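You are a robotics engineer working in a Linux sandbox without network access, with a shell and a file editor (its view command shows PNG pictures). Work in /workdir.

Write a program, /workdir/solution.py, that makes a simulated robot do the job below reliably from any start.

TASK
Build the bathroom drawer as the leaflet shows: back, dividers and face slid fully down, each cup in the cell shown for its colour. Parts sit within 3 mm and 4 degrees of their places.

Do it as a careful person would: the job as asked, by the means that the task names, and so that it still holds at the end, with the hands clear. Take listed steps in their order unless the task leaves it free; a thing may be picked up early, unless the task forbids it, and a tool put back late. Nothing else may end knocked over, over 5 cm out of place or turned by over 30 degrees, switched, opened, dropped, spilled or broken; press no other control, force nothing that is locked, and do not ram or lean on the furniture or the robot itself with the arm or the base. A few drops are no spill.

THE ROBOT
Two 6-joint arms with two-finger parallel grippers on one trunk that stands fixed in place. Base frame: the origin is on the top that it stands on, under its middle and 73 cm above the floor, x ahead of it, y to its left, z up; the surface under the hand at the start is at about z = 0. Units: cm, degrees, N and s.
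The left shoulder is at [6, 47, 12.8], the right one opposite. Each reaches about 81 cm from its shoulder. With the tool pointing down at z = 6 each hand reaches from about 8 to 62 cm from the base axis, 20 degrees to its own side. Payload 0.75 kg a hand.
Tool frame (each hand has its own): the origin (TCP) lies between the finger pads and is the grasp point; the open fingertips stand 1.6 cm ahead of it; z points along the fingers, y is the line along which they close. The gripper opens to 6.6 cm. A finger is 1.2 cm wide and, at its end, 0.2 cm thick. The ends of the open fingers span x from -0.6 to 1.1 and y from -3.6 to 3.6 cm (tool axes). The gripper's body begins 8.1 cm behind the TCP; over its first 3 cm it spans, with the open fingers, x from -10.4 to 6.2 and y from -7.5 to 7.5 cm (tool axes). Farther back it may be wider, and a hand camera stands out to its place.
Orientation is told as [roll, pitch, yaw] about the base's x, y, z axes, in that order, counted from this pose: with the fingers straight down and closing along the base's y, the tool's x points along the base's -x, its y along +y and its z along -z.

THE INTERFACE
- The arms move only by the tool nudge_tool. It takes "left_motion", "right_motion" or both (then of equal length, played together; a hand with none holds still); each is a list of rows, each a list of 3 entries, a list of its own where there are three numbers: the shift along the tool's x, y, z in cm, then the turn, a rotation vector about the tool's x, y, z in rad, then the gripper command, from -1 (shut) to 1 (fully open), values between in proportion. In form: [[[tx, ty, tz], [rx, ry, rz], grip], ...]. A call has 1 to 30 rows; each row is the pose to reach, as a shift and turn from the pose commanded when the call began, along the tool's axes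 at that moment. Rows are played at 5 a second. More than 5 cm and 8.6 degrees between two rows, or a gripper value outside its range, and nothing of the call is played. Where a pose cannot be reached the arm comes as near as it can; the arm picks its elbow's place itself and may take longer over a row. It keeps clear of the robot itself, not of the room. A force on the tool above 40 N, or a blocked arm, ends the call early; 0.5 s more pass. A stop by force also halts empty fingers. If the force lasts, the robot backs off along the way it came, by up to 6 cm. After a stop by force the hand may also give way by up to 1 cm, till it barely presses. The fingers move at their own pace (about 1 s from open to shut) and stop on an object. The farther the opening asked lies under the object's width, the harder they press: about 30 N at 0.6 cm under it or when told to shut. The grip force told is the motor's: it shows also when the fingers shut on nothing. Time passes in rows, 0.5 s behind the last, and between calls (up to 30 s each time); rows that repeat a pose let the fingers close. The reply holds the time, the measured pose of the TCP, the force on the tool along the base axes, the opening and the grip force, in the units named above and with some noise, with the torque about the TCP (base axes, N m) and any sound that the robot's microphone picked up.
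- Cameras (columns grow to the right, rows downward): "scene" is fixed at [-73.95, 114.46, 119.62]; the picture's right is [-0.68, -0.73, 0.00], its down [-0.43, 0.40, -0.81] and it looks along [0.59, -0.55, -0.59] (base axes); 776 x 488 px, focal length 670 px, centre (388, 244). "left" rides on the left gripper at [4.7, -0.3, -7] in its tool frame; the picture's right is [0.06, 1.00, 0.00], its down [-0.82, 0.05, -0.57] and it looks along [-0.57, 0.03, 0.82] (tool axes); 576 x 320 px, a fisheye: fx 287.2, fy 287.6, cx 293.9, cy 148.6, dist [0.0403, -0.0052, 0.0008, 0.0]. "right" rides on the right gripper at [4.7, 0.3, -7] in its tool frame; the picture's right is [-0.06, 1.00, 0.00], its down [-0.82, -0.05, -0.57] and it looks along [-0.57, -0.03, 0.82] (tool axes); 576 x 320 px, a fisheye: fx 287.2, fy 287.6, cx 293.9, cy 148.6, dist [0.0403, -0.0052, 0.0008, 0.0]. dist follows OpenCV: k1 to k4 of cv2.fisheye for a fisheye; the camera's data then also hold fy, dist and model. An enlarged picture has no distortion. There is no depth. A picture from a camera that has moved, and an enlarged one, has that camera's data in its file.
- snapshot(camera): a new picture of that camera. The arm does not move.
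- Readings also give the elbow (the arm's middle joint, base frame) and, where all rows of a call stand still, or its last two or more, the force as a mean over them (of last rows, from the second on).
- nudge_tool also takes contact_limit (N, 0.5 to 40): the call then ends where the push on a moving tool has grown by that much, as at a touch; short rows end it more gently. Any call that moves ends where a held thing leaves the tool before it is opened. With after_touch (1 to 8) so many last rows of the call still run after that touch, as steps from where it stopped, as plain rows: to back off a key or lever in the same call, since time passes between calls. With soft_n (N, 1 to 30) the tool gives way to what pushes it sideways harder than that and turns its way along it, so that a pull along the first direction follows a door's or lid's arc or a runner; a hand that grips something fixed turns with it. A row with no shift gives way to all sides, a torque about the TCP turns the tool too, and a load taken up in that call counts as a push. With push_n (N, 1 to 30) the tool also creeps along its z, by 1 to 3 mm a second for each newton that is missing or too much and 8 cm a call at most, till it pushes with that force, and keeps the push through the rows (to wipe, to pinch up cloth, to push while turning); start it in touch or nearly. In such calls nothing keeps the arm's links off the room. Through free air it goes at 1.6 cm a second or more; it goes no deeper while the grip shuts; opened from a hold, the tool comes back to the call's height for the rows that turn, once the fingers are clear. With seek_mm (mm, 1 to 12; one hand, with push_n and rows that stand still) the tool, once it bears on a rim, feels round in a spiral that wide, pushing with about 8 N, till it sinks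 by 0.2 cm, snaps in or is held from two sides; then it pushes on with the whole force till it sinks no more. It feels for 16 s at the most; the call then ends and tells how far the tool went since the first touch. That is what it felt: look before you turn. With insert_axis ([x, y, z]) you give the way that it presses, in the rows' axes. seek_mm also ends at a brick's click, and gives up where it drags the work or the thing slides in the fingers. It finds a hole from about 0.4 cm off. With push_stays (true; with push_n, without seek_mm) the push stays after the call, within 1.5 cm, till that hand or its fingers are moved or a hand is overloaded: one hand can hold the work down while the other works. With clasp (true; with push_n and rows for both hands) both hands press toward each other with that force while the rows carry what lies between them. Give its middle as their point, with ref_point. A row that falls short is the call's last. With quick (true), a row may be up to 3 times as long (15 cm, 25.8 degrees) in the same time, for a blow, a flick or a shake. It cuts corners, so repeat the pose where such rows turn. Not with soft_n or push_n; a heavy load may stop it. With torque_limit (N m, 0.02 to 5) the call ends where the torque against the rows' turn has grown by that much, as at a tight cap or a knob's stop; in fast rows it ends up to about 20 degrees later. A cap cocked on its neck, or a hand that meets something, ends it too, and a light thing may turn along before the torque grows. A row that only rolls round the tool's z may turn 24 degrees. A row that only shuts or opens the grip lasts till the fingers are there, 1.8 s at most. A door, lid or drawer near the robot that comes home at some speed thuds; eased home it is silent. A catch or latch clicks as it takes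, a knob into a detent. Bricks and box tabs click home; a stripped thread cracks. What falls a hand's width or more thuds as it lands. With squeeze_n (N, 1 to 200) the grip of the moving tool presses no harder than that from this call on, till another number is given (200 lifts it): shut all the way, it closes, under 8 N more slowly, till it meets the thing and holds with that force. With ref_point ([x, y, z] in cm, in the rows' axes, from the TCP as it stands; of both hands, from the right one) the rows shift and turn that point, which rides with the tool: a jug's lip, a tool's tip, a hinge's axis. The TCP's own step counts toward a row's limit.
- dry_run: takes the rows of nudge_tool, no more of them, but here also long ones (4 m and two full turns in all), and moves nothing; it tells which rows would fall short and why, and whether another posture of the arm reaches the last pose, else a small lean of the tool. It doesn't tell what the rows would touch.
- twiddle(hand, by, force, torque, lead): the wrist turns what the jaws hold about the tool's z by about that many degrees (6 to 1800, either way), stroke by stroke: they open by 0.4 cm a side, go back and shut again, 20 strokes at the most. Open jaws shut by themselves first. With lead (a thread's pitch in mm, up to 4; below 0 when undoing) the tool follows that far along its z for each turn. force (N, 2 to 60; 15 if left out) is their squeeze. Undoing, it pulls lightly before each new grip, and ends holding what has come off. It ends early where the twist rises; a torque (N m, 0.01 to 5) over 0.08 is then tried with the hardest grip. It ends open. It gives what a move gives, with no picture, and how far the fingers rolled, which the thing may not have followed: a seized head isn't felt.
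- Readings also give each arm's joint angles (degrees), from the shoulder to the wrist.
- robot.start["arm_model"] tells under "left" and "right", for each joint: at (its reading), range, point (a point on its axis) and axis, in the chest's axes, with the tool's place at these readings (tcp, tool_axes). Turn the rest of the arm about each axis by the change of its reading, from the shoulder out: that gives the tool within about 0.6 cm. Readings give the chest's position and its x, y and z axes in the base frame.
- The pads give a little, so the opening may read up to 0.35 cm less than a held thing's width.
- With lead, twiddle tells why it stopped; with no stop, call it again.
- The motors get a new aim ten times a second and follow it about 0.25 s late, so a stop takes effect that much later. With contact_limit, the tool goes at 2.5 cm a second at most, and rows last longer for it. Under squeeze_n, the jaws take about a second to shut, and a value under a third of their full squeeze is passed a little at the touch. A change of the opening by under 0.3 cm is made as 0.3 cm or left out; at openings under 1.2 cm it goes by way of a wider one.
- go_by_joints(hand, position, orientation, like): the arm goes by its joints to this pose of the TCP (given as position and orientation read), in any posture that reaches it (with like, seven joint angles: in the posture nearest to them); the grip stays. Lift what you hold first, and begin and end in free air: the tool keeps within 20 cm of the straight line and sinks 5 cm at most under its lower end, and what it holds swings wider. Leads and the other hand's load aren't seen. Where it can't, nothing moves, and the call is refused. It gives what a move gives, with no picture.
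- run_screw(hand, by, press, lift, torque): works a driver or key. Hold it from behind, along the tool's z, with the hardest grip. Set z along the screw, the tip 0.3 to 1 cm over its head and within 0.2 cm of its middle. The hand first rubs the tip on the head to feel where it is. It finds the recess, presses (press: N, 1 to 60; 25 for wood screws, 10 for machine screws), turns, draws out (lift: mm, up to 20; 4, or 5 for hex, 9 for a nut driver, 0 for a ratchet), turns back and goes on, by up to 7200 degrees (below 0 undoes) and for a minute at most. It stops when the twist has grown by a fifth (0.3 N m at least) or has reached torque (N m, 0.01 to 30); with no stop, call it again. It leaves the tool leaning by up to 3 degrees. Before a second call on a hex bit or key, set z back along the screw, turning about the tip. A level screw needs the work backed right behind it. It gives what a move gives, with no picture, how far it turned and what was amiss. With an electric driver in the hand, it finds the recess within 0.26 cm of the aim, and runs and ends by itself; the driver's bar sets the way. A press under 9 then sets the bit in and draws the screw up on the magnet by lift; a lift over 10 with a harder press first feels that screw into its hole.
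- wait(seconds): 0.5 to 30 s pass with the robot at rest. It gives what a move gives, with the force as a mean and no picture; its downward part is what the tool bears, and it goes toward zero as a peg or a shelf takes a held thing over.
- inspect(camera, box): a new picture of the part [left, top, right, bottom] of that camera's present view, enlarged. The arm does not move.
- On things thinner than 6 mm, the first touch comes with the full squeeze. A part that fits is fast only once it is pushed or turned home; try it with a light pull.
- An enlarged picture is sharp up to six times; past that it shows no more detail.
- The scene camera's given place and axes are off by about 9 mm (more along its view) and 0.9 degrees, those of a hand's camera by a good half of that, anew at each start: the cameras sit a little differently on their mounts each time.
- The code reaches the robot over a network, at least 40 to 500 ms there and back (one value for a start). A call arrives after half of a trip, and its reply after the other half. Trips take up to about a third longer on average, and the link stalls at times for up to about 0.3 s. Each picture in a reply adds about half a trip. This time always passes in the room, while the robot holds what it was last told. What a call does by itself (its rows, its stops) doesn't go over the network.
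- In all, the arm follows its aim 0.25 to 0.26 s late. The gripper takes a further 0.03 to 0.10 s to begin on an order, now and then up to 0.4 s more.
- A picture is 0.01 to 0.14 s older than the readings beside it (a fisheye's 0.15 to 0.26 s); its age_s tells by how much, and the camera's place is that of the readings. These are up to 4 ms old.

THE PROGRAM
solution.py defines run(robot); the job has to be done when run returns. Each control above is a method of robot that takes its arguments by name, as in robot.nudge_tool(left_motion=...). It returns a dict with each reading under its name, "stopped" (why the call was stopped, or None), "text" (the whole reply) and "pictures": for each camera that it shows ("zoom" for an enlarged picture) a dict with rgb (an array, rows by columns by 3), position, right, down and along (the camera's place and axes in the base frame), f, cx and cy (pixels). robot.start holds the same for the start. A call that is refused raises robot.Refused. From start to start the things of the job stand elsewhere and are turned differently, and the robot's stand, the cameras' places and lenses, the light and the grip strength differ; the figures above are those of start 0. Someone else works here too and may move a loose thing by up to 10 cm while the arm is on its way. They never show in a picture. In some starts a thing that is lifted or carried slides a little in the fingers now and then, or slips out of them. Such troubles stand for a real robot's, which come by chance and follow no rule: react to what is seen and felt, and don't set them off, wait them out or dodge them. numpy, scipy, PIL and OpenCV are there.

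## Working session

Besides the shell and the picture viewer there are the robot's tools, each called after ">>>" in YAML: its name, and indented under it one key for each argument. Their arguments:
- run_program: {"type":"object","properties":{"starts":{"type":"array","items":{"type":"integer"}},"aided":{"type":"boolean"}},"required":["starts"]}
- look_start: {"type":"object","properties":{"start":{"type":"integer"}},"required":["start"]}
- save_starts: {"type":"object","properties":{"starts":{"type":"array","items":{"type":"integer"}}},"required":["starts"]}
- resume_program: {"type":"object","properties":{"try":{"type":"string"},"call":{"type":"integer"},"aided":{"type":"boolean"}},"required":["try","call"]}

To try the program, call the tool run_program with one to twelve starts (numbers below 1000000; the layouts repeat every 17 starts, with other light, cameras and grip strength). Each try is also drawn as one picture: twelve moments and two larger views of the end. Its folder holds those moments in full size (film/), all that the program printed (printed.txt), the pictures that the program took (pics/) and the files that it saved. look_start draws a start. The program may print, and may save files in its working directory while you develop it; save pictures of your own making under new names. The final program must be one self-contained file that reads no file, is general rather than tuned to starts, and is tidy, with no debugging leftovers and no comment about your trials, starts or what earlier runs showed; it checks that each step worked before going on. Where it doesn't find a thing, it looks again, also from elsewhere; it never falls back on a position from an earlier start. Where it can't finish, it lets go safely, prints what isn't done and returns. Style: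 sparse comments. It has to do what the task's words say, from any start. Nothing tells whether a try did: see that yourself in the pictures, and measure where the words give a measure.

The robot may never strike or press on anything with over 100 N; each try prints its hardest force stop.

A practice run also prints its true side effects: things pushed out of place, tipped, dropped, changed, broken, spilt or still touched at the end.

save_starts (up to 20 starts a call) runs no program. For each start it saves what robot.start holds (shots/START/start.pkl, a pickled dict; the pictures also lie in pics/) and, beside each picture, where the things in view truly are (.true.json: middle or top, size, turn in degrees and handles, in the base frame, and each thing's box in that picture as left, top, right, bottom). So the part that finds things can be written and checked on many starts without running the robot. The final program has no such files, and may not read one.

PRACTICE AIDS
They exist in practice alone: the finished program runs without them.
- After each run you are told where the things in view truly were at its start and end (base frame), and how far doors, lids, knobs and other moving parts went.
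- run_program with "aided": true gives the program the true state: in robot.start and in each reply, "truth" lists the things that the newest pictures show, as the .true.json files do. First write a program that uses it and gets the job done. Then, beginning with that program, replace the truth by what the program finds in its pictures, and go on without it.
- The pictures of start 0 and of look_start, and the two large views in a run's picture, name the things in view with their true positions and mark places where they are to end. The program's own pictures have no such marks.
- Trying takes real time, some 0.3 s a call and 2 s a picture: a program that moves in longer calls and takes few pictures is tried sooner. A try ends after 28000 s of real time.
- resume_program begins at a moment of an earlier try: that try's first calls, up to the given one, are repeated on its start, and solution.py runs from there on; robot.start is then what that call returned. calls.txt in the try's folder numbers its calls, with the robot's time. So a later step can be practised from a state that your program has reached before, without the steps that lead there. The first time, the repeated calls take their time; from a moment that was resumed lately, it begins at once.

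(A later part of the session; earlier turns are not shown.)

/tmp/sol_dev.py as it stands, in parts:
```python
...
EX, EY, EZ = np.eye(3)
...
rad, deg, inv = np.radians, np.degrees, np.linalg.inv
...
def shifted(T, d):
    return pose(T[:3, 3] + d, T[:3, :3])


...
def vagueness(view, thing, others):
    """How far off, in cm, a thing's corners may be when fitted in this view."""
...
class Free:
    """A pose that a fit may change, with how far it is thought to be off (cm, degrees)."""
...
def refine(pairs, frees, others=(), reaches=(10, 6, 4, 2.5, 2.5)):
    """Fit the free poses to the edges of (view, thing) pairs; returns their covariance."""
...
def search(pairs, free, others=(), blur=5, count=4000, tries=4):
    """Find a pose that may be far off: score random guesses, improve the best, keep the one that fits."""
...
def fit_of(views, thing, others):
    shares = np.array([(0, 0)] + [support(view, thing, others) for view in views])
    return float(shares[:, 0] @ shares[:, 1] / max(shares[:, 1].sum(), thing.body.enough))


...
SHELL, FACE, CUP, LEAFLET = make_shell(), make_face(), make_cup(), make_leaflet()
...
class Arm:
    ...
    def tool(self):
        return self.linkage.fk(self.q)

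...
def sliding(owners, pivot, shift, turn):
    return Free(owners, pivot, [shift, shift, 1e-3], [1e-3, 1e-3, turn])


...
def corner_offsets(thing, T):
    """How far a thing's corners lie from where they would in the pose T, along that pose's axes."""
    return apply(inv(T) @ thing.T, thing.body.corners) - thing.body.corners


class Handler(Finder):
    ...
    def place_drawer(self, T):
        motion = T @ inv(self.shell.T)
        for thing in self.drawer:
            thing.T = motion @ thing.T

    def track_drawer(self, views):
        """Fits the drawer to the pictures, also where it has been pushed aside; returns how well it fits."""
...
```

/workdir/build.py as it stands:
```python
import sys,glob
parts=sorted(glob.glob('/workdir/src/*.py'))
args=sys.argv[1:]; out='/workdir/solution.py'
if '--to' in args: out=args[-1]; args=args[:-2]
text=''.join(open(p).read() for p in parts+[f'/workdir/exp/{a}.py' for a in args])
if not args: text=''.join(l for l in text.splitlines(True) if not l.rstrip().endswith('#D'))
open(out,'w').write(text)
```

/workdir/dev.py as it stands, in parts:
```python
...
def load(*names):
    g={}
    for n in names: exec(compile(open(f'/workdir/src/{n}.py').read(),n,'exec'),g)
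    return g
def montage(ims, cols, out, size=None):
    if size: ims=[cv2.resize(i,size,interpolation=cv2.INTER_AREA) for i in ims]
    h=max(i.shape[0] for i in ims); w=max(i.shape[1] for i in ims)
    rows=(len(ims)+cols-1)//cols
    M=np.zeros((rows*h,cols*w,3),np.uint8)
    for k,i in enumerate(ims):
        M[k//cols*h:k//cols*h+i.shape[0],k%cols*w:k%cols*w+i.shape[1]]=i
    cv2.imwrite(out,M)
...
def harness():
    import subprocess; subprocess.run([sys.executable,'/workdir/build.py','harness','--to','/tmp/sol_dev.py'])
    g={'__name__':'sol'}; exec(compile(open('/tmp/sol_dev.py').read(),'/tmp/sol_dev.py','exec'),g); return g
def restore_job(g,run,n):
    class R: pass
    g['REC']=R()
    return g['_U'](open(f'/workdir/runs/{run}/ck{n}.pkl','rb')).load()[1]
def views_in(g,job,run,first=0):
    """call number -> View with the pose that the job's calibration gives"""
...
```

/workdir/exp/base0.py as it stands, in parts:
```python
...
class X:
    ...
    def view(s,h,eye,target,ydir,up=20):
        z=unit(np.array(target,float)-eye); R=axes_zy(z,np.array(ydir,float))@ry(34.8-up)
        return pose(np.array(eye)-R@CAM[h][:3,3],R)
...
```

```bash
cd /workdir && grep -A28 "== call 463" runs/016_start9/log.txt | cut -c1-200; grep -h "seated" runs/016_start15/log.txt | cut -c1-120
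```

```text
== call 463 t=1189.6 teal cup
  #73 refit cup 0.87 0.55 0.47 0.52 0.44 0.40
  cup teal 0.53 [28.  38.5  4.2]
teal cup 1.6 [('left', [-0.2, 0.0, 5.9], 12)] 
  #74 refit cup 0.85
    settle [1.0 1.0 0.4mm -0.1 0.3 -0.2d] [-0.11 -0.1   0.    0.07  0.05 -0.1 ]
    settle [0.1 0.2 -0.2mm -0.0 -0.0 -0.1d] [-0.11 -0.09 -0.    0.07  0.04 -0.12]
    settle [0.4 0.7 -0.7mm -0.1 -0.0 0.0d] [-0.21 -0.07  0.05  0.18 -0.04 -0.37]
  gripped 5.1 5.15 [-0.1 -0.1 -0.1mm 0.0 -0.0 -0.2d] [0.6 0.9 0.1]
  #75 measure 0.76 0.84 0.69 (+0.08) 0.68 shell [0.8 0.2 -0.0mm 0.0 0.0 -0.0d] slid [0.3 1.0 0.1mm 0.3 -0.1 -0.0d] at [0.9 1.5 88.8mm -0.2 0.0 -0.2d]
    settle [1.0 0.9 2.5mm -0.2 0.5 -0.0d] [-0.11 -0.12 -0.23  0.13 -0.06 -0.16]
    settle [-0.0 1.8 0.1mm -0.1 0.1 -0.1d] [-0.07 -0.14 -0.19  0.15 -0.11 -0.14]
  #76 measure 0.78 0.83 0.75 (+0.05) 0.70 shell [0.2 -0.4 -0.0mm 0.0 0.0 -0.1d] slid [0.4 0.3 0.1mm 0.4 0.1 0.2d] at [0.2 1.4 67.2mm -0.2 0.1 -0.2d]
  #77 measure 0.78 0.76 0.79 (-0.19) 0.67 shell [-0.1 0.0 0.0mm 0.0 0.0 0.0d] slid [3.9 -0.1 -4.6mm -0.1 -18.1 0.0d] at [16.9 -2.2 59.3mm -0.1 -19.6 -0.4d]
  GATE 6.4 0 4.7 6.8 [-1.4  2.6  7.8]
  TROUBLE the left arm cannot make a straight move
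== call 496 t=1271.2 again
teal cup 10.9 [('left', [0.2, -0.1, 5.5], 6), ('right', [0.0, 0.6, 1.6], 110), ('left', [-0.0, -0.2, 6.5], 12)] 
  #78 measure 0.76 0.75 0.78 (+0.05) 0.43 shell [0.0 0.0 0.0mm 0.0 -0.0 0.0d] slid [0.4 -1.1 -0.9mm -0.3 -0.7 -0.1d]
    settle [-0.3 -1.0 -0.5mm 0.2 -0.1 -0.1d] [-0.09 -0.11  0.07  0.01  0.09 -0.15]
    settle [-0.7 0.1 -0.7mm 0.2 -0.1 -0.1d] [-0.04 -0.18  0.12 -0.04  0.05 -0.12]
  gripped 4.91 4.949999999999999 [-0.5 0.9 -0.5mm 0.0 0.1 -0.0d] [ 0.4 -0.9  0. ]
  #79 measure 0.88 0.92 0.81 (+0.05) 0.54 shell [0.0 0.0 0.0mm 0.0 -0.0 0.0d] slid [-0.5 -0.2 0.2mm 0.3 0.1 -0.1d]
    settle [-1.3 0.1 0.1mm 0.0 -0.0 0.1d] [-0.08 -0.13  0.08  0.06  0.03 -0.07]
    settle [0.8 1.1 0.1mm -0.1 -0.0 -0.2d] [-0.09 -0.12 -0.02  0.06  0.05 -0.06]
    settle [-0.5 0.4 -0.7mm 0.0 -0.2 0.1d] [-0.03 -0.11 -0.05  0.04  0.04 -0.04]
  gripped 5.15 5.15 [-0.9 0.0 -0.7mm 0.1 -0.4 0.0d] [ 3.  -2.5  0.4]
  #80 measure 0.82 0.81 0.84 (+0.05) 0.72 shell [0.0 0.4 0.0mm 0.0 0.0 0.0d] slid [1.3 0.4 1.7mm -0.3 0.2 -0.4d] at [-1.1 -1.7 87.9mm -0.2 0.4 0.4d]
    settle [-0.9 2.5 -0.6mm -0.2 -0.3 -0.2d] [ 0.01  0.   -0.    0.11  0.1   0.02]
  #13 seated 0.63 0.90 [-0.4 -2.4 0.6mm -2.5 0.5 -0.4d]
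  #22 seated 0.80 0.87 [0.0 0.1 0.1mm -0.0 0.3 0.2d]
  #30 seated 0.75 0.79 [0.2 -0.3 0.4mm -0.2 0.2 0.1d]
  #41 seated 0.83 0.95 [-1.9 0.2 0.1mm -0.3 1.9 -1.2d]
  #50 seated 0.57 0.89 [0.5 0.2 -0.5mm -0.2 -0.0 0.0d]
  #67 seated 0.41 0.88 [0.2 0.5 1.6mm -2.7 0.2 -0.2d]
  #76 seated 0.65 0.79 [1.0 0.3 0.3mm -0.3 -0.4 0.4d]
  #83 seated 0.62 0.72 [0.2 -0.6 -0.3mm 0.0 -0.5 -0.3d]
  #90 seated 0.47 0.60 [-0.1 -0.6 0.3mm -0.0 -0.2 -0.0d]
  #97 seated 0.46 0.65 [0.3 0.3 -0.3mm -0.0 0.2 1.8d]
  #104 seated 0.33 0.52 [-0.6 0.5 -0.2mm 0.3 -0.2 -0.8d]
  #113 seated 0.45 0.89 [0.1 -0.2 1.5mm -0.1 0.0 0.0d]
```

```bash
cd /workdir && python -c "
from dev import *
montage([cv2.imread(f'runs/016_start9/d/{n:03d}.jpg') for n in (76,77)],1,'/tmp/m.png')"
```

```text
(no output)
```

View /tmp/m.png

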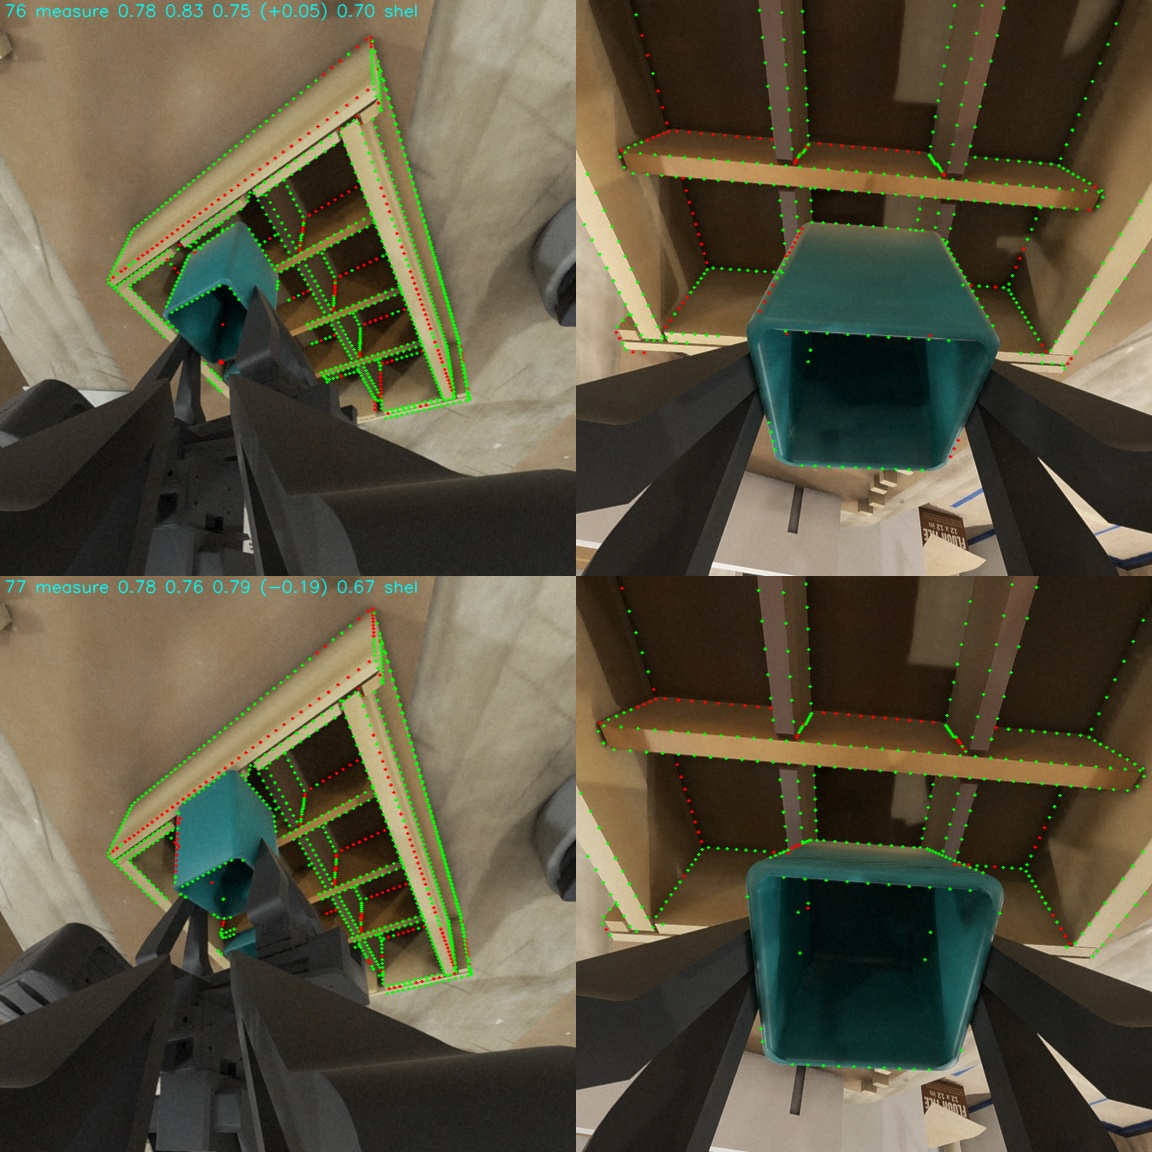

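```bash
cd /workdir && cat > exp/t7.py <<'E'
import sys; sys.path[:0]=['/workdir']
from dev import *
import re
g=harness(); globals().update({k:v for k,v in g.items() if not k.startswith('__')})
g['dbg']=lambda *a:None
def check(self, part, seat, view):
    drawer=self.drawer
    self.track_drawer([view])
    frees=[Free(view, view.arm.tool[:3, 3], 0.08, 0.2), sliding(drawer, self.shell.middle, 0.3, 1)]
    refine([(view,t) for t in [self.board]+drawer],frees,self.things,(4,2.5,2.5))
    T=self.shell.T@seat; out=[]
    for up,tilt in ((0.05,0.25),(0.6,2)):
        part.T=T
        search([(view, part)], Free(part, part.middle, [0.08, 0.08, up], [1.2, tilt if part.body is not CUP else 1.2, 0.5 if part.body is not CUP else 1.5], T[:3, :3]), self.things, 6, 1500, 3)
        z=corner_offsets(part,T)[:,2]
        out.append(f'{fit_of([view], part, self.things):.2f}({z.min():+.2f},{z.max():+.2f})')
    return ' '.join(out)+f' v{vagueness(view,part,self.things):.2f}'
for run in sys.argv[1:]:
    cks=[int(m.group(1)) for m in re.finditer(r'== call (\d+) t=\S+ (?!surveyed)',open(f'runs/{run}/log.txt').read())]
    seen=set(); V=None
    for n in cks:
        job=restore_job(g,run,n)
        new=[t for t in job.things if t.goal and t.goal.key not in seen]
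        if not new: continue
        V=V or views_in(g,job,run); view=V[max(k for k in V if k<=n)]
        part=new[0]; seen.add(part.goal.key); seat=inv(job.shell.T)@part.T; part.goal=None; T0=view.T; S0=job.shell.T; line=f'{run} {n} {part.name[:5]:5s}'
        view.arm.q=view.q
        for d in (0,0.4):
            view.T=T0; job.place_drawer(S0); part.T=job.shell.T@seat
            line+=' | '+check(job,part,shifted(seat,-d*EZ),view)
        print(line,flush=True)
E
python exp/t7.py 016_start15 016_start9 016_start12
```

```text
016_start15 121 back  | 0.87(-0.01,+0.05) 0.88(+0.04,+0.19) v0.36 | 0.87(+0.04,+0.07) 0.88(+0.42,+0.57) v0.36
016_start15 176 long  | 0.86(-0.01,+0.00) 0.86(-0.04,-0.00) v0.28 | 0.83(+0.06,+0.14) 0.85(+0.34,+0.39) v0.30
016_start15 225 long  | 0.79(+0.00,+0.02) 0.79(+0.00,+0.04) v0.36 | 0.82(+0.12,+0.22) 0.79(+0.39,+0.44) v0.36
016_start15 343 short | 0.89(-0.02,-0.02) 0.89(-0.04,-0.03) v0.69 | 0.60(+0.09,+0.13) 0.89(+0.36,+0.36) v0.69
016_start15 447 short | 0.84(+0.00,+0.05) 0.87(+0.09,+0.14) v0.13 | 0.73(+0.06,+0.08) 0.85(+0.45,+0.49) v0.16
016_start15 500 short | 0.79(-0.02,+0.02) 0.79(-0.04,+0.06) v0.17 | 0.79(+0.08,+0.12) 0.79(+0.36,+0.46) v0.17
016_start15 543 cup   | 0.72(-0.03,+0.02) 0.72(-0.05,+0.01) v0.25 | 0.51(-0.07,+0.18) 0.72(+0.35,+0.41) v0.25
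016_start15 585 cup   | 0.59(+0.00,+0.01) 0.59(+0.02,+0.03) v0.27 | 0.42(-0.08,+0.14) 0.59(+0.42,+0.42) v0.27
016_start15 625 cup   | 0.67(-0.04,-0.02) 0.67(-0.08,-0.05) v0.20 | 0.51(+0.08,+0.11) 0.67(+0.32,+0.34) v0.20
016_start15 666 cup   | 0.52(-0.03,+0.03) 0.52(-0.04,+0.03) v0.28 | 0.36(-0.00,+0.04) 0.52(+0.36,+0.42) v0.28
016_start9 119 back  | 0.85(-0.00,+0.00) 0.85(-0.01,+0.00) v0.39 | 0.86(+0.06,+0.17) 0.85(+0.38,+0.40) v0.39
016_start9 169 long  | 0.92(-0.01,+0.02) 0.92(-0.02,+0.04) v0.21 | 0.84(+0.12,+0.24) 0.92(+0.38,+0.44) v0.21
016_start9 261 long  | 0.91(-0.01,+0.02) 0.91(-0.02,+0.04) v0.25 | 0.84(+0.15,+0.27) 0.91(+0.37,+0.43) v0.25
016_start9 317 short | 0.78(+0.02,+0.03) 0.79(+0.07,+0.08) v0.15 | 0.75(+0.08,+0.11) 0.79(+0.46,+0.48) v0.15
016_start9 368 short | 0.89(+0.01,+0.03) 0.89(+0.02,+0.09) v0.28 | 0.77(+0.11,+0.15) 0.89(+0.42,+0.49) v0.28
016_start9 422 short | 0.82(+0.00,+0.02) 0.82(+0.02,+0.04) v0.17 | 0.77(+0.10,+0.14) 0.82(+0.41,+0.44) v0.17
016_start9 463 cup   | 0.55(-0.04,+0.03) 0.56(-0.07,+0.01) v0.29 | 0.51(-0.04,+0.16) 0.56(+0.32,+0.40) v0.29
016_start9 560 cup   | 0.59(-0.04,-0.02) 0.59(-0.09,-0.06) v0.28 | 0.52(+0.03,+0.18) 0.59(+0.31,+0.34) v0.28
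016_start9 601 cup   | 0.57(-0.09,+0.00) 0.56(-0.14,-0.04) v0.24 | 0.45(+0.09,+0.18) 0.56(+0.26,+0.36) v0.24
016_start9 644 cup   | 0.52(-0.08,-0.01) 0.50(-0.19,-0.11) v0.23 | 0.45(+0.01,+0.09) 0.50(+0.20,+0.28) v0.23
016_start12 131 back  | 0.86(-0.00,+0.02) 0.86(+0.01,+0.03) v0.38 | 0.78(+0.06,+0.10) 0.86(+0.40,+0.42) v0.38
016_start12 189 long  | 0.85(-0.04,+0.01) 0.86(-0.10,+0.02) v0.27 | 0.82(+0.12,+0.26) 0.86(+0.30,+0.41) v0.27
016_start12 237 long  | 0.83(-0.01,+0.00) 0.83(-0.02,-0.01) v0.25 | 0.84(+0.09,+0.18) 0.83(+0.37,+0.38) v0.25
016_start12 305 short | 0.87(-0.02,-0.01) 0.88(-0.06,-0.05) v0.46 | 0.80(+0.05,+0.08) 0.88(+0.34,+0.34) v0.46
016_start12 358 short | 0.82(-0.01,+0.01) 0.84(-0.04,+0.09) v0.21 | 0.81(+0.06,+0.10) 0.85(+0.35,+0.49) v0.21
016_start12 476 short | 0.74(-0.02,+0.00) 0.82(-0.14,+0.01) v0.42 | 0.76(+0.10,+0.12) 0.82(+0.26,+0.41) v0.42
016_start12 519 cup   | 0.60(-0.08,-0.05) 0.62(-0.18,-0.15) v0.27 | 0.57(+0.00,+0.12) 0.62(+0.21,+0.25) v0.27
```

```bash
cd /workdir && ls runs | tr '\n' ' '; python -c "
from dev import *
ims=[]
for s,box in ((1,(250,130,640,400)),(14,(180,90,570,360))):
    im=cv2.imread(f'shots/{s}/pics/000_scene.png'); x0,y0,x1,y1=box; ims.append(cv2.resize(im[y0:y1,x0:x1],None,fx=2,fy=2,interpolation=cv2.INTER_CUBIC))
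    for o in json.load(open(f'shots/{s}/pics/000_scene.true.json'))['things']: print(s,o['name'],o['centre'],o['yaw'],o['tilt']) if 'divider' not in o['name'] or s==14 else 0
montage(ims,2,'/tmp/m.png')"
```

```text
002_start14 003_start11 004_start11 004_start28 004_start45 005_start5 006_start14 006_start19 006_start2 006_start7 006_start8 007_start0 007_start3 008_start1 008_start10 008_start11 008_start12 008_start13 008_start14 008_start15 008_start16 008_start4 008_start5 008_start6 008_start9 009_start11 009_start9 010_start11 010_start9 011_start11 011_start9 012_start9 013_start9 014_start2 014_start9 015_start12 015_start15 015_start16 015_start4 015_start8 015_start9 016_start12 016_start15 016_start8 016_start9 017_start12 1 drawer shell [30.1, 4.5, 4.7] -11.0 0
1 drawer back [31.5, -24.8, 4.4] 0.0 0
1 square cup [19.6, 42.9, 4.3] 88.0 0
1 square cup [35.3, 38.5, 4.3] -90.0 0
1 square cup [42.9, 38.5, 4.3] -90.0 0
1 square cup [17.0, 24.5, 4.3] 39.0 0
1 bathroom drawer face [31.6, -41.3, 2.0] -10.0 75
1 leaflet [56.8, 42.0, 13.3] -90.0 0
1 drawer kit board [31.5, 4.0, 1.4] -90.0 0
14 drawer shell [33.6, 7.2, 4.7] 94.0 0
14 drawer back [31.5, -24.8, 4.4] 0.0 0
14 long divider [31.5, -16.0, 3.5] 0.0 0
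14 long divider [31.5, -20.3, 3.5] 0.0 0
14 short divider [33.5, 23.0, 3.5] 0.0 0
14 short divider [33.5, 27.0, 3.5] 0.0 0
14 short divider [33.5, 31.0, 3.5] 0.0 0
14 square cup [14.1, 27.3, 3.7] -97.0 20
14 square cup [19.2, 41.7, 4.3] -15.0 0
14 square cup [42.9, 38.5, 4.3] -90.0 0
14 square cup [26.5, 41.2, 4.3] -91.0 0
14 bathroom drawer face [31.5, -31.3, 6.0] 0.0 0
14 drawer kit board [31.5, 4.0, 1.4] -90.0 0
14 leaflet [56.8, 42.0, 13.3] -90.0 0
```

View /tmp/m.png

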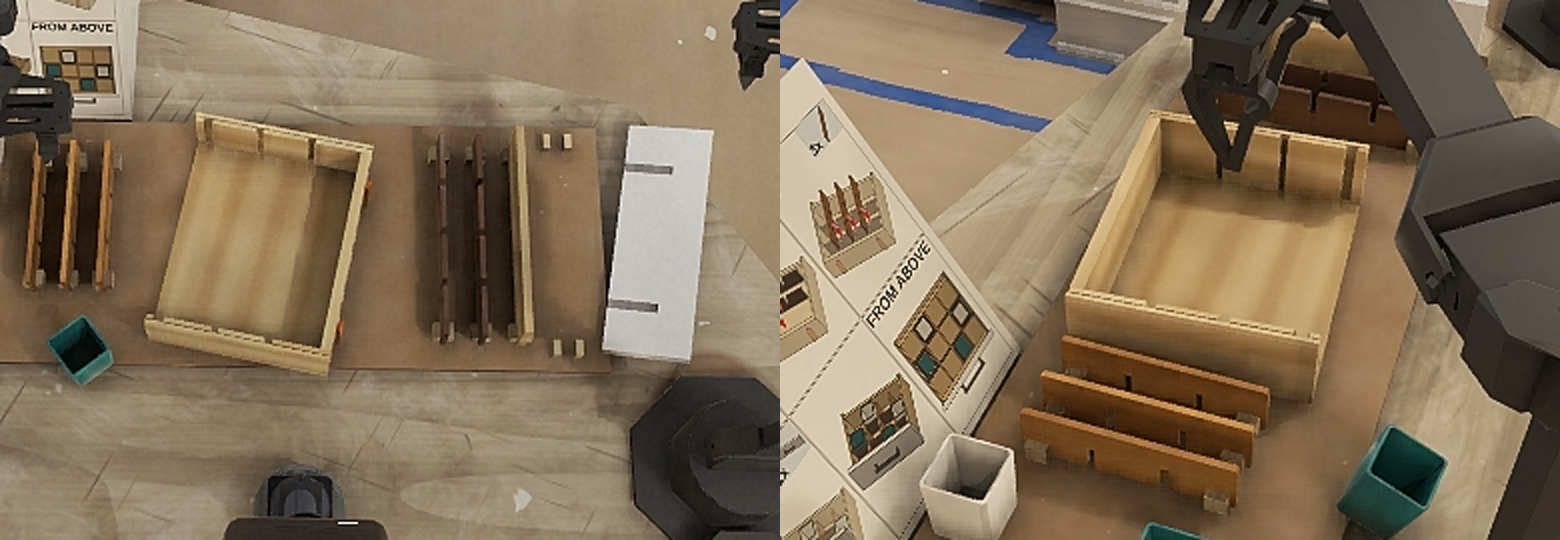

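```bash
cd /workdir && tail -qn1 runs/016*/log.txt runs/015*/log.txt; python - <<'E'
import pickle,collections
for r in ('016_start9','016_start15'):
    start,log,X=pickle.load(open(f'/workdir/runs/{r}/rec.pkl','rb'))
    c=collections.Counter(); t=collections.Counter(); last=0
    for n,kw,q in log:
        c[n]+=1
        if isinstance(q,dict) and 'clock' in q: t[n]+=q['clock']-last; last=q['clock']
    print(c,t,sum(len(v) for n,kw,q in log for k,v in kw.items() if k.endswith('motion')))
E
grep -h "real\|==" runs/016_start15/log.txt | head -20
```

```text
calls 568 pics 143 t 1395.7 real 2079 cpu 300
calls 721 pics 201 t 1754.6 real 2575 cpu 442
calls 243 pics 62 t 769.8 real 1168 cpu 190
calls 693 pics 187 t 1792.5 real 2658 cpu 441
calls 467 pics 140 t 1019.1 real 1553 cpu 195
calls 287 pics 74 t 716.1 real 1044 cpu 166
calls 217 pics 67 t 527.0 real 803 cpu 142
calls 448 pics 133 t 1073.8 real 1565 cpu 207
calls 313 pics 93 t 850.5 real 1344 cpu 150
calls 245 pics 75 t 595.1 real 939 cpu 159
Counter({'nudge_tool': 316, 'wait': 188, 'inspect': 187, 'go_by_joints': 2}) Counter({'nudge_tool': 1558.7, 'wait': 232.19999999999993, 'go_by_joints': 1.5999999999999999}) 4529
Counter({'nudge_tool': 314, 'wait': 204, 'inspect': 201, 'go_by_joints': 2}) Counter({'nudge_tool': 1512.1999999999996, 'wait': 240.90000000000023, 'go_by_joints': 1.4999999999999998}) 4578
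== call 48 t=148.4 surveyed
== call 72 t=252.5 back
== call 121 t=367.2 long divider
== call 176 t=493.5 long divider
== call 225 t=604.6 short divider
== call 290 t=746.2 again
== call 343 t=854.5 short divider
== call 382 t=943.4 again
== call 390 t=969.5 again
== call 447 t=1122.6 short divider
== call 500 t=1249.0 teal cup
== call 543 t=1348.6 teal cup
== call 585 t=1444.5 white cup
== call 625 t=1529.4 white cup
== call 666 t=1616.2 face
calls 721 pics 201 t 1754.6 real 2575 cpu 442
```

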